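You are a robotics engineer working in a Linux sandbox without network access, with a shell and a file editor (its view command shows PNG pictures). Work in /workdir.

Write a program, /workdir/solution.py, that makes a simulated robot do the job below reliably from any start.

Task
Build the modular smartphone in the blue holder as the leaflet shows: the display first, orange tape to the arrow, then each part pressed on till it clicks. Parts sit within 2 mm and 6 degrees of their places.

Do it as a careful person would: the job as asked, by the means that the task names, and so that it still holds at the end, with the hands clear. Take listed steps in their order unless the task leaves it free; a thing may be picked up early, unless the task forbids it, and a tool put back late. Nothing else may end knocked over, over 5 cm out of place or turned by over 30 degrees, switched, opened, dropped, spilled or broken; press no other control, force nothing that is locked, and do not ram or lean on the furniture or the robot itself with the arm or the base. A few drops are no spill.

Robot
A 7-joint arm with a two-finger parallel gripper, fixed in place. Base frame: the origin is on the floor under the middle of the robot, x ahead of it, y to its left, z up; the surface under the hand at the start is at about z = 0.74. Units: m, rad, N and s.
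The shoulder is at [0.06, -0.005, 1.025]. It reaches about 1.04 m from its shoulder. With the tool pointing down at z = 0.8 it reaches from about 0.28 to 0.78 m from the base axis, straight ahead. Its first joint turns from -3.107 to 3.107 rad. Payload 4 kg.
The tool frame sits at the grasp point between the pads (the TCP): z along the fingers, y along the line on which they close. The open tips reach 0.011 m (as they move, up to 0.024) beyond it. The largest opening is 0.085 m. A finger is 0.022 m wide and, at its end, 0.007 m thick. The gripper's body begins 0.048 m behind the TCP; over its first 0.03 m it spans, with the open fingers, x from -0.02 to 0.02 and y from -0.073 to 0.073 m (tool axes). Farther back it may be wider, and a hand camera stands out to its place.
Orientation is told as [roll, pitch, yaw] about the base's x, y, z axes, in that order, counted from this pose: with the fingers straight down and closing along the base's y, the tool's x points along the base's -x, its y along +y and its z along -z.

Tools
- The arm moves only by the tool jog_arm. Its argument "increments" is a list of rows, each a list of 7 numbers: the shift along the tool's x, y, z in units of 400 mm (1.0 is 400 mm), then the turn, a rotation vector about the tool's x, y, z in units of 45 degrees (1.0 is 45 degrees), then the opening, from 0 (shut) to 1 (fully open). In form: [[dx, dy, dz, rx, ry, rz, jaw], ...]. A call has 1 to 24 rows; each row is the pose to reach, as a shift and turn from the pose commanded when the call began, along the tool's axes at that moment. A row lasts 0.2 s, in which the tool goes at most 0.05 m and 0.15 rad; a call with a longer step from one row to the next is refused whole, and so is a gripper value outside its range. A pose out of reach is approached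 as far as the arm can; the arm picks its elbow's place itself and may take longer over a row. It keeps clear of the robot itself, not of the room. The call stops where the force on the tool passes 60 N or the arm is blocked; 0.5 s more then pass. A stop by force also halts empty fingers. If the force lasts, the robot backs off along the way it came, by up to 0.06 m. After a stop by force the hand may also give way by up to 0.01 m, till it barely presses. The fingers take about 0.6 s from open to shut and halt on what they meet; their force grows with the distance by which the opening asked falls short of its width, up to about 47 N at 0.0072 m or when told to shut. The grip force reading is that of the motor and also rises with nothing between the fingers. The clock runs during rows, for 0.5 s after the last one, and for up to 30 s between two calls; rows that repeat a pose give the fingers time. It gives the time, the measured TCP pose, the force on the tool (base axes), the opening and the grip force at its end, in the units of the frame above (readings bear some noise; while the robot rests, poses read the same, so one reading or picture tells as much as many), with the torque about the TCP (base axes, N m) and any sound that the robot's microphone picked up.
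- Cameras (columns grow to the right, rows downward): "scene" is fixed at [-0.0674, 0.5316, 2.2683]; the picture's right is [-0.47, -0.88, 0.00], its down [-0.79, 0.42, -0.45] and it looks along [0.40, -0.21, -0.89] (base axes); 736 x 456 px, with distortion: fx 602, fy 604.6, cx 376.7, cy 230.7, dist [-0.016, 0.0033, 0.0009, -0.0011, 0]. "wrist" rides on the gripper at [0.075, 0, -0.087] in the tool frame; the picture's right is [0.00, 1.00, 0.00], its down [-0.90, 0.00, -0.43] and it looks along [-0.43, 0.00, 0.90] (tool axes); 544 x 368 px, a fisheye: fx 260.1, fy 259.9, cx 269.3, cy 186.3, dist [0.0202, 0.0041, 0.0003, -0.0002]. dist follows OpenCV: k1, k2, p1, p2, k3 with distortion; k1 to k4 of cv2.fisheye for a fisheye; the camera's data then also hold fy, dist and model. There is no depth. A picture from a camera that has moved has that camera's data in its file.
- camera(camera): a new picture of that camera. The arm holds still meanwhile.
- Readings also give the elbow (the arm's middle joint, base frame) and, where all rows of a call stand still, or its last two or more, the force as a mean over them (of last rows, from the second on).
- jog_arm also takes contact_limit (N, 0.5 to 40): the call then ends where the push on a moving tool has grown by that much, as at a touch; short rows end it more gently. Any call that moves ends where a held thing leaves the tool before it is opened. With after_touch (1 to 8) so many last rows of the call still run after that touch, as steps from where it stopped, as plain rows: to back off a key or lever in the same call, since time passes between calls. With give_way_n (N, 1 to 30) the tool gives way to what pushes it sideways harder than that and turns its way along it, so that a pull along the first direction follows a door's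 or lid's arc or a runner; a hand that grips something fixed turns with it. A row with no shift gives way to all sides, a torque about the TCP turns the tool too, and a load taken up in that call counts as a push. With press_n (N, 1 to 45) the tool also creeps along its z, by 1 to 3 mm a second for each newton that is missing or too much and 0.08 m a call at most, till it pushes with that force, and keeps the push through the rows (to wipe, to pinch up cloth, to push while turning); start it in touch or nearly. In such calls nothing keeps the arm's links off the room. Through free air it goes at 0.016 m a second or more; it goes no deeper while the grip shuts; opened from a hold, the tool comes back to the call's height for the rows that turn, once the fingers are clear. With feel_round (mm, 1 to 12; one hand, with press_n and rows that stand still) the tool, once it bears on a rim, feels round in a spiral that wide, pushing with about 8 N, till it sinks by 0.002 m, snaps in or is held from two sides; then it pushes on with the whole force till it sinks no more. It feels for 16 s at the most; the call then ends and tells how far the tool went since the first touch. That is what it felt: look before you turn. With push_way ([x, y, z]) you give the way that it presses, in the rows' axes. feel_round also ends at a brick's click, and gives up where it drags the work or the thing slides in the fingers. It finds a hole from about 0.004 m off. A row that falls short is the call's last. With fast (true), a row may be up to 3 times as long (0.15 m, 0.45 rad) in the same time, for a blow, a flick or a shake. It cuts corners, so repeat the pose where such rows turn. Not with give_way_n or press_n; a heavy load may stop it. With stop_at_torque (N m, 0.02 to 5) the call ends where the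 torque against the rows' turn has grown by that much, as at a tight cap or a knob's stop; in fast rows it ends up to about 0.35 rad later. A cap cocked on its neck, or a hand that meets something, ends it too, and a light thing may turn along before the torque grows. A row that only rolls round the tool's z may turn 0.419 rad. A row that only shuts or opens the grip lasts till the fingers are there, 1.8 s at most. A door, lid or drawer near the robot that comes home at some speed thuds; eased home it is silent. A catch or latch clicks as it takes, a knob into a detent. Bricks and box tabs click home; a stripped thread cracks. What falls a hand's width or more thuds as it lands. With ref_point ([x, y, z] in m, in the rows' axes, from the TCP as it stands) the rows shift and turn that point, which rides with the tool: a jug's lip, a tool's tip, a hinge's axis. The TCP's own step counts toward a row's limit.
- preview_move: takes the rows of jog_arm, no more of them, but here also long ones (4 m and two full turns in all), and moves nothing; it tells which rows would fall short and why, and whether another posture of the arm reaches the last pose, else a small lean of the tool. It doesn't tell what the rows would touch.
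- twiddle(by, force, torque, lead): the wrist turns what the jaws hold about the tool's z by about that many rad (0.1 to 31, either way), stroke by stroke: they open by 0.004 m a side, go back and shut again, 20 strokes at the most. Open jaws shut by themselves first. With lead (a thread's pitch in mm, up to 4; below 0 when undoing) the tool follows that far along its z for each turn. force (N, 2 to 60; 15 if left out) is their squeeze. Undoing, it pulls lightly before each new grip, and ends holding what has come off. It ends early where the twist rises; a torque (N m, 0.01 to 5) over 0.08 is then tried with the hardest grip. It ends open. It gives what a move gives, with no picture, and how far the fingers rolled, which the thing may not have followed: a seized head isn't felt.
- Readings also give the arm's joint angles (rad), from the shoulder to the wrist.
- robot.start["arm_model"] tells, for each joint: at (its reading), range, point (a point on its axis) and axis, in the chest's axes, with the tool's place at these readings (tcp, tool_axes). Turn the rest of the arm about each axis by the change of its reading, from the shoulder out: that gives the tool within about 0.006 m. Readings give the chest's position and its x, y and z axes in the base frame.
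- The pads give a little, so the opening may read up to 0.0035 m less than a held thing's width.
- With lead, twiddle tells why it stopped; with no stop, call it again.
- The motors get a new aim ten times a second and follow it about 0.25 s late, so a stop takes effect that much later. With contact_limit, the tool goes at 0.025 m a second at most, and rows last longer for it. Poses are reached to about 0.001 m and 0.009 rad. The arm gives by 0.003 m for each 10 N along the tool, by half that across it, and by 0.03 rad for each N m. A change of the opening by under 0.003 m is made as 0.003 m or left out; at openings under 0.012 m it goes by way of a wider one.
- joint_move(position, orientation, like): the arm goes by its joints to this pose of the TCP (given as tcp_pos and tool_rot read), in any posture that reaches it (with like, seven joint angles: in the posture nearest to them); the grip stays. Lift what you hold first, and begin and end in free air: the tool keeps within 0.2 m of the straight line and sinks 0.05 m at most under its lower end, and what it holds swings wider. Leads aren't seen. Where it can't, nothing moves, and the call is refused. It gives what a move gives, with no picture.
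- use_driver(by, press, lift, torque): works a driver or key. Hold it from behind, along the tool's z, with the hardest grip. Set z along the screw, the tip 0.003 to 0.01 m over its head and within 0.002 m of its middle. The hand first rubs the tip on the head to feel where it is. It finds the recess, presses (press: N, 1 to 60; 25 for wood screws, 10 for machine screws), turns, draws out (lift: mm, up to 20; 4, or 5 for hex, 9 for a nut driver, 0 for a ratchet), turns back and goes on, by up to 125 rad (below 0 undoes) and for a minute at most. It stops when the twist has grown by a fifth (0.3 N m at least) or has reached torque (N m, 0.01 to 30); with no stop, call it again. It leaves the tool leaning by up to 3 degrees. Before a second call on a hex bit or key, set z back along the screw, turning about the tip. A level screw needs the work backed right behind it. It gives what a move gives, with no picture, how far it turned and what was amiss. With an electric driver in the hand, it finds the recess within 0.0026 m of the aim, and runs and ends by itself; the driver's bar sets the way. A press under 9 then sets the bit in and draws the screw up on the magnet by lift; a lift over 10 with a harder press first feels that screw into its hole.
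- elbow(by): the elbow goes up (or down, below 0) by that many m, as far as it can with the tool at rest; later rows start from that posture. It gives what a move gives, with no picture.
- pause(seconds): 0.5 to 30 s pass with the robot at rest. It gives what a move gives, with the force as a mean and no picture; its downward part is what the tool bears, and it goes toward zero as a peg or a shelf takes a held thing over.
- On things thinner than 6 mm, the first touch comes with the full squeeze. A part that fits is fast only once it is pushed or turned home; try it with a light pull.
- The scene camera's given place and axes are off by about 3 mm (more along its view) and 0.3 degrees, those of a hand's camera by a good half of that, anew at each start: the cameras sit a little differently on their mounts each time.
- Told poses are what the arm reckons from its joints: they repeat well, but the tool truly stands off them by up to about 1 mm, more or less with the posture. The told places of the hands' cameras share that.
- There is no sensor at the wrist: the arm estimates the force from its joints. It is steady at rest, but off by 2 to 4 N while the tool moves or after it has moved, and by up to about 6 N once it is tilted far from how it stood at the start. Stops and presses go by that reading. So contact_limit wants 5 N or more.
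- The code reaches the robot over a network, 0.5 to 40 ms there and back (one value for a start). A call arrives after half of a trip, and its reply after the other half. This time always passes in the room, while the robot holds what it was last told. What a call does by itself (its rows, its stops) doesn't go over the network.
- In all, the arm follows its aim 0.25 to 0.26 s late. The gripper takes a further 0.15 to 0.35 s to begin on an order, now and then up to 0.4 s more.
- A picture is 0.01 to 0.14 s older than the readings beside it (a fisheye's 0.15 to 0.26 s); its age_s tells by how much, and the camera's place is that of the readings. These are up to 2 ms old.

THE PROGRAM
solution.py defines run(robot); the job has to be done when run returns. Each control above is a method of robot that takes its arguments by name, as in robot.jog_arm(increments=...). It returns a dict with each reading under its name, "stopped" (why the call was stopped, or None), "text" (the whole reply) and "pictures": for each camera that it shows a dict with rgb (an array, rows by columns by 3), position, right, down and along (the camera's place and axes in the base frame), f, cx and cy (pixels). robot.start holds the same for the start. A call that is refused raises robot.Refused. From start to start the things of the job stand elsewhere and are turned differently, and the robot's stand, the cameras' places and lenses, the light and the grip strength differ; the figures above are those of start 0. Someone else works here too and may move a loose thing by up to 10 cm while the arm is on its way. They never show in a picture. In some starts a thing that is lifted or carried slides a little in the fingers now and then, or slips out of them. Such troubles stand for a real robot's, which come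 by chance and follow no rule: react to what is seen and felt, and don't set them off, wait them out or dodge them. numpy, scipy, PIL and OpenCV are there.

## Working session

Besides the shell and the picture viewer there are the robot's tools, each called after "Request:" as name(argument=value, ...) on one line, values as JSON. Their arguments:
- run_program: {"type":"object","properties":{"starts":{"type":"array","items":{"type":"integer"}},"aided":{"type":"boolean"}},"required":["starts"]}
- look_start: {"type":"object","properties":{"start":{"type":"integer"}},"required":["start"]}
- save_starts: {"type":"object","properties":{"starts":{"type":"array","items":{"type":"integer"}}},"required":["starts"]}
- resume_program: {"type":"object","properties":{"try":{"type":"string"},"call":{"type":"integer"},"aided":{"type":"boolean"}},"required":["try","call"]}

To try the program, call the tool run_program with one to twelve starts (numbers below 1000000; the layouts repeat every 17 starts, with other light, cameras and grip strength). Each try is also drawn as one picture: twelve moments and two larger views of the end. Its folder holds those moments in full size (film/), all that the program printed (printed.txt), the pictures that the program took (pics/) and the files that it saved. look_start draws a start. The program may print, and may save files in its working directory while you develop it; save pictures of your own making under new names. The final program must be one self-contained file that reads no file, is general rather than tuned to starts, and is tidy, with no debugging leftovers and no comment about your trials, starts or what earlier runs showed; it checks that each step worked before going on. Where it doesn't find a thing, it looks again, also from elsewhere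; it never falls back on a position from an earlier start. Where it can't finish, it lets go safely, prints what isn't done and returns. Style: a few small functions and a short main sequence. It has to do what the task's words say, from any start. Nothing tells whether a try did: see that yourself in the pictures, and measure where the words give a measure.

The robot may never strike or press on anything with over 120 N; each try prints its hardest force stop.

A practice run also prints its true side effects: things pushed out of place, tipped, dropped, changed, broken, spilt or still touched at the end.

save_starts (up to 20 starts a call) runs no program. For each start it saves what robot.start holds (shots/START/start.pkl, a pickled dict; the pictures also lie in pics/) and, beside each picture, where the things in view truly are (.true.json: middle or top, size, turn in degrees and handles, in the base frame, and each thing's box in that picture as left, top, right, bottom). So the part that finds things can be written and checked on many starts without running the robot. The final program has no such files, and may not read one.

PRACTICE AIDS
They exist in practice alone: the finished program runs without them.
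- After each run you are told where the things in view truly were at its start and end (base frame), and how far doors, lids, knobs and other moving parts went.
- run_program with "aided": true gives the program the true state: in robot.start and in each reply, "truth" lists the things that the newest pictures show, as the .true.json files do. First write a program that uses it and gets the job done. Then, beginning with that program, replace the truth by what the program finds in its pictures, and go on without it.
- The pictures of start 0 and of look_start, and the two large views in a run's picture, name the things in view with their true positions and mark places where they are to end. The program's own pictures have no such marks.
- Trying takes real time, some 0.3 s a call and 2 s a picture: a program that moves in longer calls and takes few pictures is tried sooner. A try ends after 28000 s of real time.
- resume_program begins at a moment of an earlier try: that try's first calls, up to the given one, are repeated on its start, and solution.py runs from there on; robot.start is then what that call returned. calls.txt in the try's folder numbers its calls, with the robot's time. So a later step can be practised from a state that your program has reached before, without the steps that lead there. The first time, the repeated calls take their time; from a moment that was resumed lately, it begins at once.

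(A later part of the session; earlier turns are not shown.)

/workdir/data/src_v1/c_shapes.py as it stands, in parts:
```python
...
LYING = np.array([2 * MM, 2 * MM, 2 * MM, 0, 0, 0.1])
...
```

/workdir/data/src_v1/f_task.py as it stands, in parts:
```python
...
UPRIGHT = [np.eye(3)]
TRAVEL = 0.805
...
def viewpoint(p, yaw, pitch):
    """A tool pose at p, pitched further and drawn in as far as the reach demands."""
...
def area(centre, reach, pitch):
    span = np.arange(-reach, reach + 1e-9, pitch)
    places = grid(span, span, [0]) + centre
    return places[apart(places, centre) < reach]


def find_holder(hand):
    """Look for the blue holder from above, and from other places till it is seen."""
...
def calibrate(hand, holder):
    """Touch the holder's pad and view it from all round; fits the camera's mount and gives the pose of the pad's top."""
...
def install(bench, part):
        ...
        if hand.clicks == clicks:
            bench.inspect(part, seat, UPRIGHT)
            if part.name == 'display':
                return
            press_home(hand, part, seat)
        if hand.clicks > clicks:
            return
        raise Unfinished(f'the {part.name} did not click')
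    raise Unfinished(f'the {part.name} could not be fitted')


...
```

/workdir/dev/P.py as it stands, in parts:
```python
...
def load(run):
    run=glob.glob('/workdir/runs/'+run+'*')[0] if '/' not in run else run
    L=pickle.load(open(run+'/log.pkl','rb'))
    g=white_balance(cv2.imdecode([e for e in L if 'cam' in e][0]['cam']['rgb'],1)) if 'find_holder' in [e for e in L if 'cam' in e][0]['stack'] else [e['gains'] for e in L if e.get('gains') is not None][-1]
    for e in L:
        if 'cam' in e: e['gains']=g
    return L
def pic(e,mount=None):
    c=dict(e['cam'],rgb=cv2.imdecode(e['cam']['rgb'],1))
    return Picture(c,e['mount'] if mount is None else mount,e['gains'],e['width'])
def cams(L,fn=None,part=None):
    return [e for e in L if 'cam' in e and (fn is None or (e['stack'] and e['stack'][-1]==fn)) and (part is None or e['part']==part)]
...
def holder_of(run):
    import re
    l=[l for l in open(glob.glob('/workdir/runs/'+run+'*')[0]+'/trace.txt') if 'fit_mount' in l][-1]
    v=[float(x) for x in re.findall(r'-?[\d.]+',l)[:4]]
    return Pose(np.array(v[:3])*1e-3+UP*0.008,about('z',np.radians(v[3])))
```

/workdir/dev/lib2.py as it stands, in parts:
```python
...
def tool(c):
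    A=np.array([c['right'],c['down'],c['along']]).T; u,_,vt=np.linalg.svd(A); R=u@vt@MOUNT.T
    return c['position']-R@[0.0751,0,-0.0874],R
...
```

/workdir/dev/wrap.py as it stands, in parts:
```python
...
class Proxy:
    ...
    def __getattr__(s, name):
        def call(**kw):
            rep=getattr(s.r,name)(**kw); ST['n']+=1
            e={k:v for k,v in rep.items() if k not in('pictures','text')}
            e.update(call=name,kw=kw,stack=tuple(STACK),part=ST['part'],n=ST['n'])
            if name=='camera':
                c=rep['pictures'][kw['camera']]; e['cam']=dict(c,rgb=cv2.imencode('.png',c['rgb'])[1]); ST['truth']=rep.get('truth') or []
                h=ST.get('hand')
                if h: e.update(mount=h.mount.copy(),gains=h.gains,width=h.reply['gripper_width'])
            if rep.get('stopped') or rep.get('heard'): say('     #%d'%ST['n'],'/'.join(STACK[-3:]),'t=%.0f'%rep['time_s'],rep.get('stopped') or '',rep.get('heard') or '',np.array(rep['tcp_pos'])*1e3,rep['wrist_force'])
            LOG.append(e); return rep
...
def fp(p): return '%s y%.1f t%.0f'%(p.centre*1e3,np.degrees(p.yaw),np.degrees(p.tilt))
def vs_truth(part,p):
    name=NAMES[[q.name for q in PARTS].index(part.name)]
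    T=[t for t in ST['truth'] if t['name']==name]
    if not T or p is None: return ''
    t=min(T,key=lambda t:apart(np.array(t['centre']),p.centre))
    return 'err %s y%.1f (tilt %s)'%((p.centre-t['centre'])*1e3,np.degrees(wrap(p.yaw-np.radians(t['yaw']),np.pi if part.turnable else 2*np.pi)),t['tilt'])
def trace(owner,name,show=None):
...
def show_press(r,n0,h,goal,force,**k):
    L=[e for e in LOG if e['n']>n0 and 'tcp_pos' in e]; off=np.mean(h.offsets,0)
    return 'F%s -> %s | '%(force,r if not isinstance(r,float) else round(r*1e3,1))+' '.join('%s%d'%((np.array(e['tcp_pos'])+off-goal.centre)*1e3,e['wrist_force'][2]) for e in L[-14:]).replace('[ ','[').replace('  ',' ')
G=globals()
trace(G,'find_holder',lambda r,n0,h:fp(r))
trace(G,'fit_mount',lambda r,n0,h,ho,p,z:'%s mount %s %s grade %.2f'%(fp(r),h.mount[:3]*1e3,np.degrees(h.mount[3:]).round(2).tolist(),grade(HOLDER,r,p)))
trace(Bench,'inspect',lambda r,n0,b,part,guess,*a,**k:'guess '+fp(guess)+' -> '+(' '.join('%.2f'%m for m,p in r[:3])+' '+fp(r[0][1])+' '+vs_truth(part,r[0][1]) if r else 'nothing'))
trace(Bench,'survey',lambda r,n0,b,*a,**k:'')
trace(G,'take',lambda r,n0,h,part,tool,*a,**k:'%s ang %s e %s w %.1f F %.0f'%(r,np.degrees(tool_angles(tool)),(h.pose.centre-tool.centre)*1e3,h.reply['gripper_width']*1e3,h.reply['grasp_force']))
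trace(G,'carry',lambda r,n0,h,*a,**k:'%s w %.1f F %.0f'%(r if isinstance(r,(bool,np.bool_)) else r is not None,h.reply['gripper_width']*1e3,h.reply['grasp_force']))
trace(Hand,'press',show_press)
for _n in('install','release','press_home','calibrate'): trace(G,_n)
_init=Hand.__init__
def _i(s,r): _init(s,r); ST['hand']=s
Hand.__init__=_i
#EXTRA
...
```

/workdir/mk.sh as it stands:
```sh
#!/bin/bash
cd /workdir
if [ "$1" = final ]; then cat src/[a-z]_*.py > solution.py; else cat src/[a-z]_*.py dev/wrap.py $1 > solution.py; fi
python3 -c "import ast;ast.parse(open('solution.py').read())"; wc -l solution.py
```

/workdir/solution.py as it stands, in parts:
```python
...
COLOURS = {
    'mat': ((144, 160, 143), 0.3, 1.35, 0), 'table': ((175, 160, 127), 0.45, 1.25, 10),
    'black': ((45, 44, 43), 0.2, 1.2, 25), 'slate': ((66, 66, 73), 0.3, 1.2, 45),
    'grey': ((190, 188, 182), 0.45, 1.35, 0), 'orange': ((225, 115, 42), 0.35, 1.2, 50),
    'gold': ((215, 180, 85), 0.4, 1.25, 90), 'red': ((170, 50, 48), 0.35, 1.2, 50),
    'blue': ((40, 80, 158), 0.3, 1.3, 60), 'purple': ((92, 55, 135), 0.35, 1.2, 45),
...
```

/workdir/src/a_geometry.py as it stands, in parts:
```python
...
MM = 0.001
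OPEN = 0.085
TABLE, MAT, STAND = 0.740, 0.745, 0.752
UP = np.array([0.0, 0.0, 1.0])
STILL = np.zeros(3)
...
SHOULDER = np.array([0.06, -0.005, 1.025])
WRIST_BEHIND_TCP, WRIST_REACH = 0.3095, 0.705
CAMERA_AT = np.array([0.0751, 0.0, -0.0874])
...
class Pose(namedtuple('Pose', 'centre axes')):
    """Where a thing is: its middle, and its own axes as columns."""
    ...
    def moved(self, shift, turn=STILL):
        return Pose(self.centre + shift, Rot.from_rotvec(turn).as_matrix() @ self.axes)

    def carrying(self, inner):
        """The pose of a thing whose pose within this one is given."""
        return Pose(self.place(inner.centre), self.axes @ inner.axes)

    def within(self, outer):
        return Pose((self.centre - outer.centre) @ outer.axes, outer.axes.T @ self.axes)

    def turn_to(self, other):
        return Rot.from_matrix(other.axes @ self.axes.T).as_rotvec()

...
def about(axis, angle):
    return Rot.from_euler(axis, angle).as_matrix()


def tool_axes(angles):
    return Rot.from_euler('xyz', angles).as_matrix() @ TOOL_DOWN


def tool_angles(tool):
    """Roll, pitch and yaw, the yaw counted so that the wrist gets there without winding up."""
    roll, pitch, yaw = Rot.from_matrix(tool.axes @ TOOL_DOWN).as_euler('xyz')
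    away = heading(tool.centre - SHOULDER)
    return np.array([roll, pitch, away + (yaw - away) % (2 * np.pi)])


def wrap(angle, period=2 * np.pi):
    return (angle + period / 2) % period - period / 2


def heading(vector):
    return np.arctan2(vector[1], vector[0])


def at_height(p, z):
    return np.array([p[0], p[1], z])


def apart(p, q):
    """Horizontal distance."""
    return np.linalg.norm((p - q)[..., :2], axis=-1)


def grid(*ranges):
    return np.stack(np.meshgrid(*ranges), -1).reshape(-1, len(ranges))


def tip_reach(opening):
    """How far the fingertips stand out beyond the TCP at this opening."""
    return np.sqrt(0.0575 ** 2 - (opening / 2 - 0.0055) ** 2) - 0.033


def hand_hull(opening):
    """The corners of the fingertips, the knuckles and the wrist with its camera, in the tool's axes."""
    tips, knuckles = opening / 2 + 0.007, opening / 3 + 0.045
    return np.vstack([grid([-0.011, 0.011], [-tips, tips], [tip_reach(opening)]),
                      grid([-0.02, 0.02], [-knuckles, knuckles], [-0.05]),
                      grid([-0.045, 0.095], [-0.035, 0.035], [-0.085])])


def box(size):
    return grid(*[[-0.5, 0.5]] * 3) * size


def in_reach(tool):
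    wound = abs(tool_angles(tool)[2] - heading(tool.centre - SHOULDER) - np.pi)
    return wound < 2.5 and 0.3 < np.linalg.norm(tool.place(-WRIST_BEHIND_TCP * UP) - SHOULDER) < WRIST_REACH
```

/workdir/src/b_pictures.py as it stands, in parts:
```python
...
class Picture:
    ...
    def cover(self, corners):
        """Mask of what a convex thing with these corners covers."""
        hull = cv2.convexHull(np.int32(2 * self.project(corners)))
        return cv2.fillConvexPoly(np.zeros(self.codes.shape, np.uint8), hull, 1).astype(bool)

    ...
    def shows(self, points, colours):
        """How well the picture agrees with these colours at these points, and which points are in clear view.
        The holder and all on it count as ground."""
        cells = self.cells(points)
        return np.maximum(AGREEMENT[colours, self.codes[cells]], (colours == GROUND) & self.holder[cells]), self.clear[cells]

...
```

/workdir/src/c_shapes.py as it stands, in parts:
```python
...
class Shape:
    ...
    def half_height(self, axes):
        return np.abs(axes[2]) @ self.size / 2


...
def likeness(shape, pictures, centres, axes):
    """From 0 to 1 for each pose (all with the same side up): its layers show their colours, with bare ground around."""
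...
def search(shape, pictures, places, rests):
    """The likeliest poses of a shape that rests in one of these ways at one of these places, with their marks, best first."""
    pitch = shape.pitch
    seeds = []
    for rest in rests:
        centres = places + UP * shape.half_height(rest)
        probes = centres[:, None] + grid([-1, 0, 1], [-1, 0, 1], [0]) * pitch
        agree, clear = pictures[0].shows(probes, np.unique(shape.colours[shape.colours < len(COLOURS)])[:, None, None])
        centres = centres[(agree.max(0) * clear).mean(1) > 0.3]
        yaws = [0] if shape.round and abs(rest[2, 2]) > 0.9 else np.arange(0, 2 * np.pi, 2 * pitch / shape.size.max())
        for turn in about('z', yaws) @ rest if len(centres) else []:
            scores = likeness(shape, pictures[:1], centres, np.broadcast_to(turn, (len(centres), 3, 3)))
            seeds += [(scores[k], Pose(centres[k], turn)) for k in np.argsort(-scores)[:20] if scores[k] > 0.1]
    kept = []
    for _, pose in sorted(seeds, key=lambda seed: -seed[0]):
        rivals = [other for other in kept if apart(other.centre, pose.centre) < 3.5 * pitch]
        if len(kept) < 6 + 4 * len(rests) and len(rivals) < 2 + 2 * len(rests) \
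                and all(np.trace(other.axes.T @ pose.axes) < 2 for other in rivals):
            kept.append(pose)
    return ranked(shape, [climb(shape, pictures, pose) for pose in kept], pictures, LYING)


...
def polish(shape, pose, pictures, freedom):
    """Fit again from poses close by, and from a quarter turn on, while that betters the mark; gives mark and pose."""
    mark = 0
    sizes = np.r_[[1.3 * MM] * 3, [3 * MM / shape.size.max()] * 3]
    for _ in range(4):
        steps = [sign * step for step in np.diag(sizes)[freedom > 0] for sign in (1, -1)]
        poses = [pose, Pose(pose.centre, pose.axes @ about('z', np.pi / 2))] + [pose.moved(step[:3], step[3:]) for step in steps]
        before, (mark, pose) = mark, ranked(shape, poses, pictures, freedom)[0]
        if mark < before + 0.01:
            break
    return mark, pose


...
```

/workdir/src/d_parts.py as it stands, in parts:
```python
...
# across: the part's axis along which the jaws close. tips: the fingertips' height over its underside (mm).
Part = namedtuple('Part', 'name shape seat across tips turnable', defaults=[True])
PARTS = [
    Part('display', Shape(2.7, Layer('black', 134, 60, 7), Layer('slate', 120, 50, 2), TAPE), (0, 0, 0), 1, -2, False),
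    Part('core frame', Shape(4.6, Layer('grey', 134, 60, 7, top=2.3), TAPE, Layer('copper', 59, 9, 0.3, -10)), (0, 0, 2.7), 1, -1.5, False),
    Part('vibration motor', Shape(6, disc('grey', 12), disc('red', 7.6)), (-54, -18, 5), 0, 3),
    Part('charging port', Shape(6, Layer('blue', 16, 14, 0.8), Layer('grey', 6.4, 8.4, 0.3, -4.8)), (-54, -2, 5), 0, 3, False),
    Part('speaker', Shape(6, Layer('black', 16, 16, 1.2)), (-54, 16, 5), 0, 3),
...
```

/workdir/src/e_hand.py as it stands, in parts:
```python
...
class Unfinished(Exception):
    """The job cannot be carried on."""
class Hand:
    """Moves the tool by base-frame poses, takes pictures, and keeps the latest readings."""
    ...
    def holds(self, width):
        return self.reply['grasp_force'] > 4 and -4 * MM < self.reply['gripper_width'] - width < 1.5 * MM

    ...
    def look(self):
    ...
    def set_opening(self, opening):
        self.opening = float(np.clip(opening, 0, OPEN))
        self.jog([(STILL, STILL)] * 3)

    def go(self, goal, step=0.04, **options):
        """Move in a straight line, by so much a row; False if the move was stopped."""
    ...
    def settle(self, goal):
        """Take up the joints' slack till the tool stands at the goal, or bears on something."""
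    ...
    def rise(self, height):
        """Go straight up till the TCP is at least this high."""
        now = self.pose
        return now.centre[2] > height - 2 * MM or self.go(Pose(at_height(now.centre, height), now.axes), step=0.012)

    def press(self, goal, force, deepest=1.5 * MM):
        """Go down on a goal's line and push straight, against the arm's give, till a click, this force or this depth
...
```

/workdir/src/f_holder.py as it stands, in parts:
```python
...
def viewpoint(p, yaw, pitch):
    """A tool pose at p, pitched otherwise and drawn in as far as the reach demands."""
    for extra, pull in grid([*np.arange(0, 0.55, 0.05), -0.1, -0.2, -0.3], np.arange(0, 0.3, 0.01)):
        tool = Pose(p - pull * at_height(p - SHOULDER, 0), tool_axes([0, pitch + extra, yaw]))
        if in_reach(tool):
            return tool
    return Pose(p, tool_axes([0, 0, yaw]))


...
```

```bash
cd /workdir && python3 - <<'EOF'
s=open('src/a_geometry.py').read()
old=s[s.index("def in_reach"):]
new='''def in_reach(tool):
    wound = abs(tool_angles(tool)[2] - heading(tool.centre - SHOULDER) - np.pi)
    wrist = tool.place(-WRIST_BEHIND_TCP * UP)
    nearest = 0.23 if wrist[2] > SHOULDER[2] else 0.3
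    return wound < 2.5 and apart(wrist, SHOULDER) > nearest and np.linalg.norm(wrist - SHOULDER) < WRIST_REACH


'''
s=s.replace(old,new); open('src/a_geometry.py','w').write(s)
EOF
cat > src/g_bench.py <<'EOF'
# ---------------------------------------------------------------- finding the parts

SURE, LIKELY, POSSIBLE = 0.7, 0.5, 0.4
HOLDER_HULL = grid(np.linspace(-0.085, 0.085, 9), np.linspace(-0.048, 0.048, 5), [-0.016, 0])


class Bench:
    """The holder's pad, the parts fitted so far, and pictures of the bench in which to look for the others."""

    def __init__(self, hand):
        self.hand, self.fitted, self.close = hand, 0, []
        self.pad = calibrate(hand, find_holder(hand))
        self.survey(0)

    def seat(self, part):
        return self.pad.carrying(Pose(np.array(part.seat) * MM + UP * part.shape.size[2] / 2, np.eye(3)))

    def on_holder(self, points, margin):
        u, v, _ = np.abs((points - self.pad.centre) @ self.pad.axes).T
        return (u < 0.085 + margin) & (v < 0.048 + margin)

    def risk(self, tool, opening):
        """0 if the arm reaches a pose with the hand clear of the leaflet and over the things on the bench, else more."""
        hull = tool.place(hand_hull(opening))
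        x, _, z = (hull - self.pad.centre).T
        low = np.where(self.on_holder(hull, 0.025), 0.028, 0.003)[4:] - z[4:]
        return 9 * (not in_reach(tool)) + 30 * max(0, *(x - 0.125 - 0.45 * z)) + 200 * max(0, *low)

    def look_from(self, tool):
        self.hand.rise(TRAVEL)
        self.hand.opening = OPEN
        self.hand.go(tool)
        picture = self.hand.look()
        picture.holder = picture.cover(self.pad.place(HOLDER_HULL))
        return picture

    def survey(self, shift):
        """Take pictures of the whole bench, from places shifted by so much."""
        sideways = np.array([0.3, 0.15, 0, -0.15, -0.3]) + shift
        stations = [(-0.2, y, 0.3) for y in sideways] + [(-0.03, y, 0.4) for y in sideways[::-1]]
        self.emptied = []
        self.pictures = [self.look_from(viewpoint(at_height(self.pad.centre + [x - abs(shift) / 2, y, 0], 0.87), np.pi, pitch))
                         for x, y, pitch in stations]

    def close_views(self, p, span):
        """Three pictures of a thing of this span at p: from the middle, and from both sides, where it glares less."""
        side = np.copysign([0, 0.085, 0], self.hand.pose.centre[1] - p[1])
        pictures = []
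        for aside in (side, -side, STILL):
            views = [(0.3 * pitch + 4 * back, Pose(at_height(p + aside - [np.sin(pitch) * 0.05 + back, 0, 0], TRAVEL + span / 7),
                                                   tool_axes([0, pitch, np.pi])))
                     for pitch, back in grid(np.arange(0, 0.8, 0.05), np.arange(0, 0.2, 0.02))]
            pictures.insert(0, self.look_from(min(views, key=lambda view: view[0] + self.risk(view[1], OPEN))[1]))
        return pictures

    def guesses(self, part, pictures, rests, holder_too):
        """Where these pictures seem to show a part, best first."""
        found = []
        for picture in pictures:
            places = area(at_height(picture.eye, MAT + 3 * MM), 0.22, part.shape.pitch)
            x, y, _ = (places - self.pad.centre).T
            places = places[(x > -0.25) & (x < 0.15) & (np.abs(y) < 0.45) & (holder_too | ~self.on_holder(places, 0))]
            found += search(part.shape, [picture], places, rests)
        seen = [] if holder_too else list(self.emptied)
        for mark, pose in sorted(found, key=lambda entry: -entry[0]):
            if mark > 0.3 and all(apart(pose.centre, place) > 0.015 for place in seen):
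                seen.append(pose.centre)
                yield pose.centre

    def inspect(self, part, p, reach):
        """Look closely for a part within reach of p; gives its mark, 0 if it is another part, and its pose."""
        shape = part.shape
        self.close = self.close_views(p, shape.size.max())
        places = area(p - UP * shape.size[2] / 2, reach + shape.size.max() / 4, shape.pitch)
        found = [entry for entry in search(shape, self.close, places, shape.rests) if not self.is_fitted(entry[1])]
        best = [next((entry for entry in found if (entry[1].tilt < 0.1) == upright), None) for upright in (True, False)]
        best = [polish(shape, entry[1], self.close, LYING) for entry in best if entry]
        if not best:
            return 0, None
        mark, pose = max(best, key=lambda entry: entry[0] * (1.2 if entry[1].tilt < 0.1 else 1))
        if mark < SURE:
            mark, pose = max((mark + 0.05, pose), polish(shape, pose, self.close, LEANING), key=lambda entry: entry[0])
        if self.is_fitted(pose) or (mark < SURE or pose.tilt > 0.1) and self.rival_mark(part, pose) > mark:
            return 0, None
        return mark, pose

    def is_fitted(self, pose):
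        """Whether this is where one of the small parts has been fitted."""
        return any(np.linalg.norm(pose.centre - self.seat(part).centre) < 3 * MM for part in PARTS[2:self.fitted])

    def rival_mark(self, part, pose):
        """The best mark that another loose part, standing upright, gets at this place in the close views."""
        marks = [0]
        for shape in {other.shape for other in PARTS[self.fitted:]} - {part.shape}:
            places = area(at_height(pose.centre, STAND), shape.size.max() / 2, shape.pitch)
            marks += [mark for mark, rival in search(shape, self.close, places, UPRIGHT)[:1]
                      if (np.abs(pose.within(rival).centre) < shape.size / 2 + [0, 0, 4 * MM]).all()]
        return max(marks)

    def leads(self, part, near):
        """Ever wider searches for a part, each as the places at which to look closely and how far round them."""
        if near is None:
            yield self.guesses(part, self.pictures, UPRIGHT, False), 0.02
            yield self.guesses(part, self.pictures, part.shape.rests, False), 0.02
        else:
            yield [near], 0.04
            yield self.guesses(part, self.close, part.shape.rests, True), 0.02
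        for shift in (0.04, -0.04, 0):
            self.survey(shift)
            yield self.guesses(part, self.pictures, part.shape.rests, True), 0.02

    def locate(self, part, near):
        """The pose of a part, measured in close views; near is about where it was let go, if it has been handled."""
        for places, reach in self.leads(part, near):
            best, pose = POSSIBLE, None
            for p in islice(places, 5):
                mark, seen = self.inspect(part, p, reach)
                if mark > LIKELY and apart(seen.centre, p) < 0.025:
                    return seen
                if mark > best:
                    best, pose = mark, seen
            if pose:
                mark, pose = self.inspect(part, pose.centre, 0.01)
                if mark > POSSIBLE:
                    return pose
        raise Unfinished(f'the {part.name} was not found')

    def free_place(self):
        """The barest place on the table in front of the holder."""
        places = at_height(self.pad.centre, TABLE) + grid([-0.11, -0.14], [0, -0.04, 0.04], [0])
        picture = min(self.pictures, key=lambda picture: apart(picture.eye, places[0]))
        return min(places, key=lambda p: round(picture.clutter(area(p, 0.04, 2 * MM)), 2))


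EOF
cat > src/h_grips.py <<'EOF'
# ---------------------------------------------------------------- planning grips

# A way to move a part: the tool's poses where it takes it and puts it, the width gripped, and whether it goes to its seat.
Way = namedtuple('Way', 'take put width seats')
FINGER_EDGE = 0.011
RIGHTING_UP, RIGHTING_DOWN = np.radians([57, -47])


def forward(yaw):
    """The level direction from the fingers to the camera."""
    return tool_axes([0, 0, yaw])[:, 0]


def grip_at(spot, yaw, pitch, width, behind):
    """The tool pose with the fingertips' lowest corners so far behind a spot, and level with it."""
    axes = tool_axes([0, pitch, yaw])
    return Pose(spot - forward(yaw) * behind - axes @ [-FINGER_EDGE, 0, tip_reach(width)], axes)


def centred(pitch, gap):
    """How far behind a spot the fingertips' corners go for their middles, or edges so far over them, to be at it."""
    return min(FINGER_EDGE, gap / np.tan(pitch + 1e-6))


def grip_yaws(shape, pose, across):
    """The tool's yaws at which the jaws close along this axis of a part."""
    if shape.round and across < 2:
        level = abs(pose.axes[2, 2]) > 0.9
        return np.arange(12) * np.pi / 6 if level else heading(pose.axes[:, 2]) + np.array([0, np.pi])
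    return heading(pose.axes[:, across]) + np.array([0.5, 1.5]) * np.pi if abs(pose.axes[2, across]) < 0.6 else []


def tip_spot(part, pose, tips):
    """The spot under a part's middle at which the fingertips are so high over its underside, yet off the ground."""
    bottom = pose.centre[2] - part.shape.half_height(pose.axes)
    return at_height(pose.centre, bottom + (tips if abs(bottom - STAND) < 2.5 * MM else max(tips, 0.3 * MM)))


def seat_ways(bench, part, pose):
    """Ways to take an upright part straight to its seat, with their costs."""
    shape, seat = part.shape, bench.seat(part)
    width, length = shape.size[part.across], shape.size[1 - part.across]
    period = (np.pi / 2 if width == length else np.pi) if part.turnable else 2 * np.pi
    level = Pose(pose.centre, about('z', seat.yaw + wrap(pose.yaw - seat.yaw, period)))
    spot = tip_spot(part, pose, part.tips * MM)
    for yaw, pitch, along, flip in product(grip_yaws(shape, level, part.across), np.radians(np.arange(0, 56, 5)),
                                           [0, 0.15, 0.3, 0.38] if length > 0.1 else [0], [0, np.pi][:1 + part.turnable]):
        if shape.round:
            level = Pose(pose.centre, about('z', yaw + (1 - part.across) * np.pi / 2))
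        take = grip_at(spot, yaw, pitch, width, centred(pitch, (0.5 if shape.round else 1.2) * MM) + along * length)
        put = Pose(seat.centre, seat.axes @ about('z', flip)).carrying(take.within(level))
        yield pitch + 2 * along + 0.1 * flip * (not shape.round), Way(take, put, width, True)


def aside_ways(bench, part, pose):
    """Ways to put a part on the free table, on the way turning it towards upright if the grip allows, with their costs."""
    shape, place = part.shape, bench.free_place()
    spot, away = tip_spot(part, pose, 0.5 * MM), heading(place - SHOULDER)
    for across in (0, 2) if shape.round else range(3):
        width = shape.size[across]
        for yaw in grip_yaws(shape, pose, across) if 4.5 * MM < width < 0.07 else []:
            half = np.abs(forward(yaw) @ pose.axes) @ shape.size / 2
            facing = forward(yaw) @ pose.axes[:, 2]
            options = [(4, pitch, pitch, centred(pitch, MM)) for pitch in (0, 0.25, 0.5)]
            if facing > 0.6:
                options.append((1, 0, RIGHTING_UP, half + MM))
            elif facing < -0.6:
                options.append((1.3, 0, RIGHTING_DOWN, 2 * FINGER_EDGE - half - MM))
            elif pose.axes[2, 2] < -0.8:
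                options.append((0.3 + 20 * half, RIGHTING_UP, RIGHTING_DOWN, -0.5 * MM if shape.round else half - 3 * MM))
            for (cost, pitch, end, behind), slant in product(options, np.radians([45, -45, 60, -60, 75, -75])):
                take = grip_at(spot, yaw, pitch, width, behind)
                axes = tool_axes([0, end, away + slant + np.pi * (end >= 0)])
                inner = pose.within(take)
                lowest = (np.vstack([inner.place(box(shape.size)), hand_hull(width)]) @ axes[2]).min()
                put = Pose(at_height(place - axes @ inner.centre, TABLE - lowest), axes)
                next_take = grip_at(place, away + slant + np.pi, RIGHTING_UP, width, 0)
                yield cost + pitch + 0.1 * abs(slant) + bench.risk(next_take, width) / 9, Way(take, put, width, False)


def plan(bench, part, pose, failed):
    """The best way to move a part: in reach, with room for the fingers, and unlike the grips that have failed."""
    def cost(entry):
        own, (take, put, width, _) = entry
        prints = grid(np.linspace(-0.013, 0.013, 7), np.outer([-1, 1], width / 2 + np.array([4, 7, 10, 13]) * MM).ravel(), [0])
        prints = Pose(take.place(UP * tip_reach(width)), tool_axes([0, 0, tool_angles(take)[2]])).place(prints)
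        prints[:, 2] = pose.centre[2] - part.shape.half_height(pose.axes)
        clutter = np.mean([picture.clutter(prints) for picture in bench.close])
        repeats = sum(apart(take.centre, other.centre) < 0.03 and abs(take.axes[:, 1] @ other.axes[:, 1]) > 0.9 for other in failed)
        wound = sum(abs(tool_angles(tool)[2] - 3.9) for tool in (take, put))
        return own + 3 * clutter + 2.5 * repeats + 0.05 * wound + sum(bench.risk(tool, width + 8 * MM) for tool in (take, put))

    ways = [*aside_ways(bench, part, pose), *(seat_ways(bench, part, pose) if pose.tilt < 0.2 else [])]
    if not ways:
        raise Unfinished(f'the {part.name} lies so that it cannot be gripped')
    return min(ways, key=cost)[1]


EOF
cat > src/i_task.py <<'EOF'
# ---------------------------------------------------------------- fitting the parts

ATTEMPTS = 14
ON_RIM = 2.3 * MM


def take(hand, part, pose, way):
    """Grip a part; False if the fingers could not get round it or don't hold it."""
    top = pose.centre[2] + part.shape.half_height(pose.axes)
    depth = top - way.take.place(hand_hull(way.width))[:, 2].min()
    over = way.take.moved(UP * (depth + max(0.76 - top, 0) + 4 * MM))
    hand.opening = way.width + 8 * MM
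    hand.go(Pose(at_height(over.centre, max(TRAVEL, over.centre[2])), over.axes))
    hand.go(over.moved(UP * 2 * MM), step=0.012)
    hand.settle(over)
    if hand.go(way.take.moved(UP * MM), step=1.2 * MM, contact_limit=7):
        hand.settle(way.take)
    elif hand.pose.centre[2] - way.take.centre[2] > depth - 1.5 * MM:
        return False
    hand.set_opening(way.width - (8 if part.tips > 0 else 4) * MM)
    return hand.holds(way.width)


def carry(bench, part, held, way):
    """Bring the held part, low over the bench, to just over where it is put; False if it was lost on the way."""
    hand = bench.hand
    corners = np.vstack([held.place(box(part.shape.size)), hand_hull(way.width)])
    hang = max(-(corners @ tool.axes[2]).min() for tool in (way.take, way.put))
    if abs(way.take.tilt - way.put.tilt) > 0.1 or not way.seats:
        hang = np.linalg.norm(corners[:12], axis=1).max()
    height = bench.pad.centre[2] + max(0.018, part.seat[2] * MM + 0.008) + hang
    now = hand.pose
    stages = [(Pose(at_height(now.centre, max(height, now.centre[2] + 0.008)), now.axes), 0.012),
              (Pose(at_height(way.put.centre, height), way.put.axes), 0.02), (way.put.moved(UP * 0.008), 0.005)]
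    for goal, step in stages:
        arrived = hand.go(goal, step) or hand.holds(way.width) and hand.go(goal, step)
        if not arrived or not hand.holds(way.width):
            return False
    hand.settle(way.put.moved(UP * 0.0075))
    return hand.holds(way.width)


def release(hand):
    hand.set_opening(hand.reply['gripper_width'] + 6 * MM)
    hand.rise(TRAVEL)


def press_home(bench, part):
    """Press the part that lies in its seat with the shut fingertips."""
    hand, seat = bench.hand, bench.seat(part)
    top = seat.centre + UP * (part.shape.layers[0].top * MM - part.shape.size[2] / 2)
    goals = [grip_at(top, seat.yaw + side, pitch, 0, centred(pitch, 0.2 * MM)) for side, pitch in grid([0, np.pi], np.arange(0, 0.5, 0.1))]
    goal = min(goals, key=lambda tool: bench.risk(tool, 0) - tool.tilt + 0.01 * np.linalg.norm(hand.pose.turn_to(tool)))
    hand.opening = 0
    hand.go(Pose(at_height(goal.centre, TRAVEL), goal.axes))
    hand.go(goal.moved(UP * 0.01), step=0.01)
    hand.settle(goal.moved(UP * 0.007))
    if hand.press(goal, 6) < 4 * MM:
        hand.press(goal, 48)
    hand.rise(TRAVEL)


def put_in(bench, part, way):
    """Lower the held part into its seat and press it home."""
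    hand, clicks = bench.hand, bench.hand.clicks
    height = hand.press(way.put, 5, deepest=MM)
    if part.tips > 0 and hand.clicks == clicks:
        height = hand.press(way.put, 42 if height < ON_RIM else 12, deepest=MM)
    release(hand)
    if part.clicks and hand.clicks == clicks and height < ON_RIM:
        press_home(bench, part)


def move(bench, part, pose, failed):
    """Take a part and put it in its seat, or aside; gives about where it is afterwards."""
    hand, way = bench.hand, plan(bench, part, pose, failed)
    if not take(hand, part, pose, way):
        failed.append(way.take)
        release(hand)
        return pose.centre
    bench.emptied.append(pose.centre)
    offset = hand.pose.within(way.take).centre * [1, 0, 1]
    held = pose.within(way.take.carrying(Pose(offset, np.eye(3))))
    way = way._replace(put=way.put.carrying(Pose(offset, np.eye(3))))
    if not carry(bench, part, held, way):
        lost = at_height(hand.pose.place(held.centre), STAND)
        release(hand)
        return lost
    if way.seats:
        put_in(bench, part, way)
    else:
        hand.press(way.put.moved(UP * MM), 4, deepest=0)
        release(hand)
    return way.put.place(held.centre)


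def sits(part, pose, seat):
    """Whether a part lies in its seat, though perhaps not yet pressed home."""
    inner = pose.within(seat)
    turn = 0 if part.shape.round else wrap(inner.yaw, np.pi if part.turnable else 2 * np.pi)
    return apart(inner.centre, STILL) < 1.6 * MM and abs(inner.centre[2]) < ON_RIM and abs(turn) < 0.08 and inner.tilt < 0.1


def install(bench, part):
    """Fit a part, from wherever it lies, till it is heard to click or, if it has no catch, seen to sit."""
    clicks, near, failed = bench.hand.clicks, None, []
    for _ in range(ATTEMPTS):
        pose = bench.locate(part, near)
        if sits(part, pose, bench.seat(part)):
            if not part.clicks:
                return
            press_home(bench, part)
        if bench.hand.clicks == clicks:
            near = move(bench, part, pose, failed)
        if bench.hand.clicks > clicks:
            return
    raise Unfinished(f'the {part.name} could not be fitted')


def run(robot):
    hand, bench = Hand(robot), None
    try:
        bench = Bench(hand)
        for part in PARTS:
            install(bench, part)
            bench.fitted += 1
    except (Unfinished, robot.Refused) as problem:
        print(f'Stopped: {problem}. Not fitted:', ', '.join(part.name for part in PARTS[bench.fitted if bench else 0:]))
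    release(hand)
    hand.rise(0.9)
EOF
python3 - <<'EOF'
s=open('/workdir/src/d_parts.py').read()
s=s.replace("'name shape seat across tips turnable', defaults=[True])","'name shape seat across tips turnable clicks', defaults=[True, True])")
s=s.replace("(0, 0, 0), 1, -2, False)","(0, 0, 0), 1, -2, False, False)")
open('/workdir/src/d_parts.py','w').write(s)
s=open('/workdir/dev/wrap.py').read()
a=s.index("G=globals()"); b=s.index("_init=Hand.__init__")
s=s[:a]+'''G=globals()
def ang(t): return '%s@%s'%((t.centre*1e3).round(0).astype(int).tolist(),np.degrees(tool_angles(t))[1:].round(0).astype(int).tolist())
trace(G,'calibrate',lambda r,n0,h,ho:'%s mount %s %s'%(fp(r),h.mount[:3]*1e3,np.degrees(h.mount[3:]).round(2).tolist()))
trace(Bench,'inspect',lambda r,n0,b,part,p,*a,**k:'#%d at %s -> %.2f '%(n0,(p*1e3).round(0),r[0])+(fp(r[1])+' '+vs_truth(part,r[1]) if r[1] else ''))
trace(Bench,'rival_mark',lambda r,n0,*a:'%.2f'%r)
trace(Bench,'survey',lambda r,n0,b,*a,**k:'')
trace(G,'plan',lambda r,n0,*a:'%s -> %s w%.0f %s'%(ang(r.take),ang(r.put),r.width*1e3,'' if r.seats else 'ASIDE'))
trace(G,'take',lambda r,n0,h,part,pose,way:'%s e %s w %.1f F %.0f'%(r,(h.pose.centre-way.take.centre)*1e3,h.reply['gripper_width']*1e3,h.reply['grasp_force']))
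trace(G,'carry',lambda r,n0,b,*a,**k:'%s w %.1f F %.0f'%(r,b.hand.reply['gripper_width']*1e3,b.hand.reply['grasp_force']))
trace(Hand,'press',show_press)
for _n in('install','release','press_home','put_in','find_holder'): trace(G,_n)
'''+s[b:]
s=s.replace("for e in L[-14:]","for e in L[-6:]")
open('/workdir/dev/wrap.py','w').write(s)
EOF
cat > dev/t30.py <<'EOF'
from P import *
from multiprocessing import Pool
GT=pickle.load(open('/workdir/data/gt018.pkl','rb'))
def bench_of(run,L):
    b=Bench.__new__(Bench); H=holder_of(run); b.pad=Pose(H.centre,about('z',-np.pi/2)); b.fitted=0; b.emptied=[]
    b.pictures=[pic(e) for e in cams(L,'survey')]
    for p in b.pictures: p.holder=p.cover(b.pad.place(HOLDER_HULL))
    return b
def ang(t): return '%d/%d'%tuple(np.degrees(tool_angles(t))[1:].round(0))
def one(n):
    run='018_start%d'%n; L=load(run); b=bench_of(run,L); out=[]
    for k,part in enumerate(PARTS[:18]):
        if (run,part.name) not in GT: out.append('-'); continue
        gt=Pose(*GT[(run,part.name)]); t0=time.time(); b.fitted=k
        G=list(islice(b.guesses(part,b.pictures,UPRIGHT,False),6)); t1=time.time()
        rank=[i for i,g in enumerate(G) if apart(g,gt.centre)<0.02]
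        close=[pic(e) for e in cams(L,'inspect',part.name)][::-1]
        b.close_views=lambda p,s:close
        m,pose=b.inspect(part,G[rank[0]] if rank else gt.centre,0.02); t2=time.time()
        w=plan(b,part,pose,[]) if pose else None; t3=time.time()
        out.append('%s/%d %.2f%s %s %s%s (%.0f %.0f %.0f)'%(rank[0] if rank else 'X',len(G),m,'' if pose and pose.tilt<0.01 and apart(pose.centre,gt.centre)<0.0006 else ' BAD',ang(w.take) if w else '',ang(w.put) if w else '','' if w and w.seats else ' ASIDE',t1-t0,t2-t1,t3-t2))
        b.emptied.append(gt.centre)
    return out
if __name__=='__main__':
    R=Pool(2).map(one,[int(a) for a in sys.argv[1:]])
    for k,part in enumerate(PARTS[:18]): print('%-10s'%part.name[:10],' | '.join(r[k] for r in R))
EOF
export OMP_NUM_THREADS=1; cd dev && time python3 t30.py 18 23 27 31
```

```text
display    0/2 0.74 0/271 0/270 (2 1 0) | 0/1 0.76 0/269 0/270 (4 1 0) | 0/3 0.75 0/270 0/270 (3 1 0) | 0/2 0.71 0/270 0/270 (2 1 0)
core frame 0/3 0.72 0/271 0/270 (4 1 0) | 0/2 0.73 20/269 20/270 (4 1 0) | 0/3 0.73 10/270 10/270 (4 2 0) | 0/3 0.75 5/270 5/270 (4 2 0)
vibration  0/2 0.81 0/150 0/180 (1 1 1) | 0/4 0.77 0/180 0/180 (1 1 1) | 0/2 0.67 0/150 0/180 (1 2 1) | 0/2 0.76 0/150 0/180 (1 1 1)
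charging p 0/3 0.84 0/188 0/180 (6 1 0) | 0/5 0.86 0/181 0/180 (6 2 0) | 0/5 0.85 0/181 0/180 (6 1 0) | 0/4 0.83 0/162 0/180 (5 1 0)
speaker    0/6 0.84 0/188 0/180 (2 1 0) | 0/6 0.83 5/180 5/180 (2 1 0) | 0/6 0.84 0/180 0/180 (2 1 0) | 0/6 0.81 0/162 0/180 (2 1 0)
module bra 0/6 0.67 0/188 0/180 (8 4 0) | 0/6 0.65 0/181 0/180 (8 4 0) | 0/6 0.66 0/181 0/180 (8 4 0) | 0/6 0.70 0/162 0/180 (8 3 0)
logic boar 0/1 0.24 BAD 57/135 -47/335 ASIDE (1 1 0) | 0/1 0.59 BAD 57/269 -47/341 ASIDE (1 2 0) | 0/1 0.58 BAD 57/180 -47/331 ASIDE (1 2 0) | 0/1 0.55 BAD 57/180 -47/342 ASIDE (1 1 0)
SIM holder 0/1 0.51 BAD 0/186 -47/335 ASIDE (7 3 0) | 0/2 0.83 0/181 0/180 (7 1 0) | 0/1 0.69 0/179 0/180 (7 2 0) | 0/1 0.66 0/162 0/180 (7 2 0)
radio shie 0/5 0.79 0/187 0/180 (1 1 0) | 0/5 0.78 0/180 0/180 (1 1 0) | 0/5 0.85 0/180 0/180 (1 1 0) | 0/3 0.79 0/161 0/180 (1 1 0)
processor  0/6 0.78 0/187 0/180 (8 1 0) | 0/6 0.87 0/180 0/180 (9 1 0) | 0/6 0.80 0/181 0/180 (8 1 0) | 0/6 0.78 0/162 0/180 (8 1 0)
earpiece   0/1 0.86 0/188 0/180 (8 1 0) | 0/1 0.90 0/180 0/180 (9 2 0) | 0/1 0.90 0/181 0/180 (7 1 0) | 0/1 0.80 0/160 0/180 (8 1 0)
zoom camer 0/2 0.78 0/187 0/180 (1 1 0) | 0/3 0.74 0/178 0/180 (1 1 0) | 0/2 0.79 0/180 0/180 (1 1 0) | 0/2 0.81 0/161 0/180 (1 1 0)
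wide camer 0/2 0.83 0/189 0/180 (1 1 0) | 0/2 0.85 0/180 0/180 (1 1 0) | 0/3 0.79 0/182 0/180 (1 1 0) | 0/3 0.77 0/161 0/180 (1 1 0)
battery    0/1 0.73 0/271 0/270 (2 1 0) | 0/1 0.71 0/269 0/270 (2 1 0) | 0/1 0.75 0/270 0/270 (2 1 0) | 0/1 0.79 0/270 0/270 (2 1 0)
charging c 0/1 0.60 0/271 0/270 (1 2 0) | 0/2 0.67 25/269 25/270 (1 2 0) | 0/1 0.70 35/270 35/270 (1 2 0) | 0/1 0.67 15/270 15/270 (1 2 0)
back shell 0/2 0.78 5/271 5/270 (1 1 0) | 0/2 0.81 55/269 55/270 (2 1 0) | 0/2 0.78 55/270 55/270 (1 1 0) | 0/2 0.73 35/270 35/270 (1 1 0)
camera bez 0/1 0.74 0/188 0/180 (6 2 0) | 0/2 0.76 0/181 0/180 (6 2 0) | 0/1 0.75 0/180 0/180 (6 2 0) | 0/3 0.74 0/161 0/180 (5 2 0)
first lens 0/1 0.64 0/270 0/180 (1 1 1) | 0/1 0.64 0/270 0/180 (1 1 1) | 1/3 0.70 5/240 5/180 (1 1 1) | -
real	3m7.777s
user	6m5.708s
sys	0m1.016s
```

```bash
cd /workdir && python3 - <<'EOF'
s=open('src/c_shapes.py').read()
s=s.replace('''        agree, clear = pictures[0].shows(probes, np.unique(shape.colours[shape.colours < len(COLOURS)])[:, None, None])
        centres = centres[(agree.max(0) * clear).mean(1) > 0.3]
''','''        colours = np.unique(shape.colours[shape.colours < len(COLOURS)])[:, None, None]
        shown = [(agree.max(0) * clear).mean(1) for agree, clear in (picture.shows(probes, colours) for picture in pictures)]
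        centres = centres[np.mean(shown, 0) > 0.3]
''')
s=s.replace("scores = likeness(shape, pictures[:1], centres,","scores = likeness(shape, pictures, centres,")
s=s.replace("and from a quarter turn on, while","and from its quarter turns, while")
s=s.replace("poses = [pose, Pose(pose.centre, pose.axes @ about('z', np.pi / 2))] + [pose.moved(step[:3], step[3:]) for step in steps]",
"poses = [Pose(pose.centre, pose.axes @ turn) for turn in about('z', np.arange(4) * np.pi / 2)]\n        poses += [pose.moved(step[:3], step[3:]) for step in steps]")
open('src/c_shapes.py','w').write(s)
s=open('dev/t30.py').read()
s=s.replace("G=list(islice(b.guesses(part,b.pictures,UPRIGHT,False),6))","G=list(islice(b.guesses(part,b.pictures,UPRIGHT,False),6)) if os.environ.get('G') else [gt.centre+[0.004,-0.003,0.002]]").replace("from P import *","from P import *\nimport os")
s=s.replace("""out.append('%s/%d %.2f%s %s %s%s (%.0f %.0f %.0f)'%(rank[0] if rank else 'X',len(G),m,'' if pose and pose.tilt<0.01 and apart(pose.centre,gt.centre)<0.0006 else ' BAD',ang(w.take) if w else '',ang(w.put) if w else '','' if w and w.seats else ' ASIDE',t1-t0,t2-t1,t3-t2))""",
"""out.append('%s %.2f%s %s%s'%(rank[0] if rank else 'X',m,'' if pose and pose.tilt<0.01 and apart(pose.centre,gt.centre)<0.0006 and (part.turnable or abs(wrap(pose.yaw-gt.yaw))<0.03) else ' BAD',ang(w.take) if w else '','' if w and w.seats else ' ASIDE'))""")
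open('dev/t30.py','w').write(s)
EOF
export OMP_NUM_THREADS=1; cd dev && time python3 t30.py 18 22 23 27 28 29 30 31
```

```text
display    0 0.74 0/271 | 0 0.71 0/269 | 0 0.76 0/269 | 0 0.75 0/270 | 0 0.73 0/269 | 0 0.77 0/273 | 0 0.75 0/270 | 0 0.71 0/270
core frame 0 0.72 0/271 | 0 0.71 0/269 | 0 0.73 20/269 | 0 0.73 10/270 | 0 0.73 0/269 | 0 0.73 15/273 | 0 0.74 0/270 | 0 0.75 5/270
vibration  0 0.80 0/150 | 0 0.83 0/180 | 0 0.77 0/180 | 0 0.69 0/150 | 0 0.80 0/210 | 0 0.78 0/150 | 0 0.79 0/210 | 0 0.75 0/150
charging p 0 0.84 0/189 | 0 0.87 0/189 | 0 0.86 0/181 | 0 0.86 0/181 | 0 0.85 0/181 | 0 0.84 0/170 | 0 0.85 0/184 | 0 0.83 0/162
speaker    0 0.84 0/189 | 0 0.85 0/188 | 0 0.84 5/180 | 0 0.84 0/180 | 0 0.81 0/180 | 0 0.85 0/169 | 0 0.85 0/182 | 0 0.81 0/162
module bra 0 0.67 0/188 | 0 0.66 0/188 | 0 0.66 0/181 | 0 0.66 0/181 | 0 0.60 5/180 | 0 0.74 0/169 | 0 0.66 0/183 | 0 0.70 0/162
logic boar 0 0.63 0/271 | 0 0.66 0/268 | 0 0.69 0/269 | 0 0.66 0/270 | 0 0.64 0/269 | 0 0.67 0/273 | 0 0.68 0/270 | 0 0.61 0/270
SIM holder 0 0.69 0/188 | 0 0.68 0/188 | 0 0.83 0/181 | 0 0.69 0/179 | 0 0.80 0/180 | 0 0.79 0/169 | 0 0.76 0/183 | 0 0.66 0/162
radio shie 0 0.79 0/187 | 0 0.73 0/189 | 0 0.78 0/180 | 0 0.85 0/180 | 0 0.85 0/181 | 0 0.85 0/170 | 0 0.84 0/183 | 0 0.79 0/161
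processor  0 0.79 0/187 | 0 0.82 0/188 | 0 0.87 0/180 | 0 0.80 0/181 | 0 0.81 0/180 | 0 0.84 BAD 0/169 | 0 0.86 0/183 | 0 0.79 0/162
earpiece   0 0.86 0/188 | 0 0.87 0/189 | 0 0.90 0/180 | 0 0.90 0/181 | 0 0.85 0/180 | 0 0.88 0/168 | 0 0.89 0/183 | 0 0.80 0/160
zoom camer 0 0.79 0/186 | 0 0.75 0/187 | 0 0.74 0/178 | 0 0.78 0/181 | 0 0.77 0/183 | 0 0.82 0/170 | 0 0.76 0/184 | 0 0.81 0/161
wide camer 0 0.83 0/189 | 0 0.83 0/189 | 0 0.85 0/180 | 0 0.79 0/182 | 0 0.84 0/180 | 0 0.86 0/168 | 0 0.84 0/182 | 0 0.77 0/161
battery    0 0.73 0/271 | 0 0.72 0/269 | 0 0.71 0/269 | 0 0.75 0/270 | 0 0.81 0/269 | 0 0.74 BAD 0/273 | 0 0.75 0/270 | 0 0.79 0/270
charging c 0 0.60 0/271 | 0 0.61 0/269 | 0 0.67 25/269 | 0 0.70 35/270 | 0 0.70 0/269 | 0 0.71 14/183 ASIDE | 0 0.64 0/270 | 0 0.67 15/270
back shell 0 0.78 5/271 | 0 0.79 5/269 | 0 0.81 55/269 | 0 0.78 50/270 | 0 0.82 5/269 | 0 0.79 0/273 | 0 0.80 0/270 | 0 0.73 35/270
camera bez 0 0.74 0/188 | 0 0.74 0/188 | 0 0.76 0/181 | 0 0.75 0/180 | 0 0.73 5/180 | 0 0.75 0/169 | 0 0.74 0/183 | 0 0.74 0/161
first lens 0 0.64 0/270 | 0 0.59 0/270 | 0 0.64 0/270 | 0 0.70 5/240 | 0 0.62 0/210 | 0 0.62 15/180 | - | -
real	3m5.964s
user	5m21.781s
sys	0m0.586s
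```

```bash
cd /workdir/dev && cat > t31.py <<'EOF'
from P import *
import json
for d in sorted(glob.glob('/workdir/shots/*'),key=lambda s:int(s.split('/')[-1])):
    f=glob.glob(d+'/**/*scene*.true.json',recursive=True)[0]; T=json.load(open(f)); T=T if isinstance(T,list) else T.get('things',T)
    T={t['name']:t for t in T}; s=d.split('/')[-1]
    for name,w,al in (('teal back shell',0.06,0.05),('charging coil',0.046,0),('core frame',0.06,0.05)):
        if name not in T: s+=' | -'; continue
        t=T[name]; c=np.array(t['centre'])
        D=[np.linalg.norm(grip_at(c,np.radians(t['yaw']),p,w,0.002+al).place(-WRIST_BEHIND_TCP*UP)-SHOULDER) for p in np.radians([0,20,40,55])]
        s+=' | %s %s %s'%(name[:9],c[:2]*1e3,np.round(np.array(D)*1e3))
    print(s)
EOF
python3 t31.py
```

```text
0 | teal back [726. 437.] [781. 732. 701. 693.] | charging  [731. 324.] [753. 712. 689. 687.] | core fram [631. 434.] [700. 644. 609. 600.]
1 | teal back [658. 384.] [695. 646. 617. 612.] | charging  [660. 270.] [666. 627. 608. 609.] | core fram [563. 383.] [614. 559. 525. 519.]
2 | teal back [747. 300.] [738. 705. 689. 691.] | charging  [746. 186.] [717. 693. 686. 694.] | core fram [652. 300.] [651. 612. 594. 597.]
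3 | teal back [664. 346.] [683. 644. 625. 626.] | charging  [671. 232.] [661. 632. 623. 630.] | core fram [569. 340.] [598. 553. 530. 531.]
4 | teal back [698. 389.] [730. 678. 644. 636.] | charging  [695. 275.] [701. 657. 632. 630.] | core fram [603. 392.] [651. 591. 553. 543.]
5 | teal back [702. 291.] [692. 654. 635. 635.] | charging  [699. 177.] [670. 642. 632. 639.] | core fram [607. 293.] [606. 562. 540. 541.]
6 | teal back [724. 492.] [807. 746. 703. 687.] | charging  [722. 378.] [772. 718. 682. 671.] | core fram [629. 494.] [732. 664. 615. 597.]
7 | teal back [668. 389.] [707. 660. 633. 628.] | charging  [673. 275.] [680. 643. 625. 627.] | core fram [573. 385.] [624. 571. 539. 534.]
8 | teal back [675. 343.] [689. 641. 613. 609.] | charging  [672. 229.] [662. 623. 606. 608.] | core fram [580. 345.] [606. 552. 520. 516.]
9 | teal back [725. 333.] [730. 689. 666. 664.] | charging  [723. 219.] [705. 673. 660. 664.] | core fram [630. 335.] [646. 598. 572. 570.]
10 | teal back [755. 397.] [785. 739. 711. 704.] | charging  [755. 283.] [758. 720. 700. 699.] | core fram [660. 397.] [703. 651. 618. 611.]
11 | teal back [609. 442.] [685. 621. 578. 564.] | charging  [607. 328.] [648. 593. 558. 551.] | core fram [514. 445.] [613. 541. 490. 474.]
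12 | teal back [746. 447.] [804. 757. 727. 719.] | charging  [751. 333.] [775. 736. 714. 712.] | core fram [651. 443.] [722. 669. 635. 626.]
13 | teal back [663. 332.] [674. 632. 609. 608.] | charging  [662. 218.] [648. 615. 602. 608.] | core fram [568. 333.] [591. 542. 515. 514.]
14 | teal back [705. 447.] [767. 712. 675. 663.] | charging  [705. 333.] [735. 687. 658. 653.] | core fram [610. 447.] [689. 627. 584. 572.]
15 | teal back [604. 294.] [604. 562. 541. 544.] | charging  [602. 180.] [579. 548. 539. 548.] | core fram [509. 295.] [521. 471. 447. 450.]
16 | teal back [655. 447.] [726. 667. 627. 615.] | charging  [655. 333.] [691. 641. 609. 604.] | core fram [560. 447.] [650. 584. 538. 524.]
```

```bash
cd /workdir && python3 - <<'EOF'
s=open('src/a_geometry.py').read()
old=s[s.index("def in_reach"):]
new='''def strain(tool):
    """0 for a pose within easy reach, up to 1 with the arm nearly stretched, 9 or more out of reach."""
    wound = abs(tool_angles(tool)[2] - heading(tool.centre - SHOULDER) - np.pi)
    wrist = tool.place(-WRIST_BEHIND_TCP * UP)
    cramped = apart(wrist, SHOULDER) < (0.23 if wrist[2] > SHOULDER[2] else 0.3)
    stretch = max(0, (np.linalg.norm(wrist - SHOULDER) - EASY_REACH) / (FULL_REACH - EASY_REACH))
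    return stretch + 9 * (wound > 2.5 or cramped or stretch > 1)


'''
s=s.replace(old,new).replace("WRIST_BEHIND_TCP, WRIST_REACH = 0.3095, 0.705","WRIST_BEHIND_TCP, EASY_REACH, FULL_REACH = 0.3095, 0.702, 0.726"); open('src/a_geometry.py','w').write(s)
s=open('src/f_holder.py').read(); s=s.replace("if in_reach(tool):","if not strain(tool):"); open('src/f_holder.py','w').write(s)
s=open('src/g_bench.py').read(); s=s.replace("9 * (not in_reach(tool))","strain(tool)"); open('src/g_bench.py','w').write(s)
EOF
./mk.sh
```

```text
1133 solution.py
```

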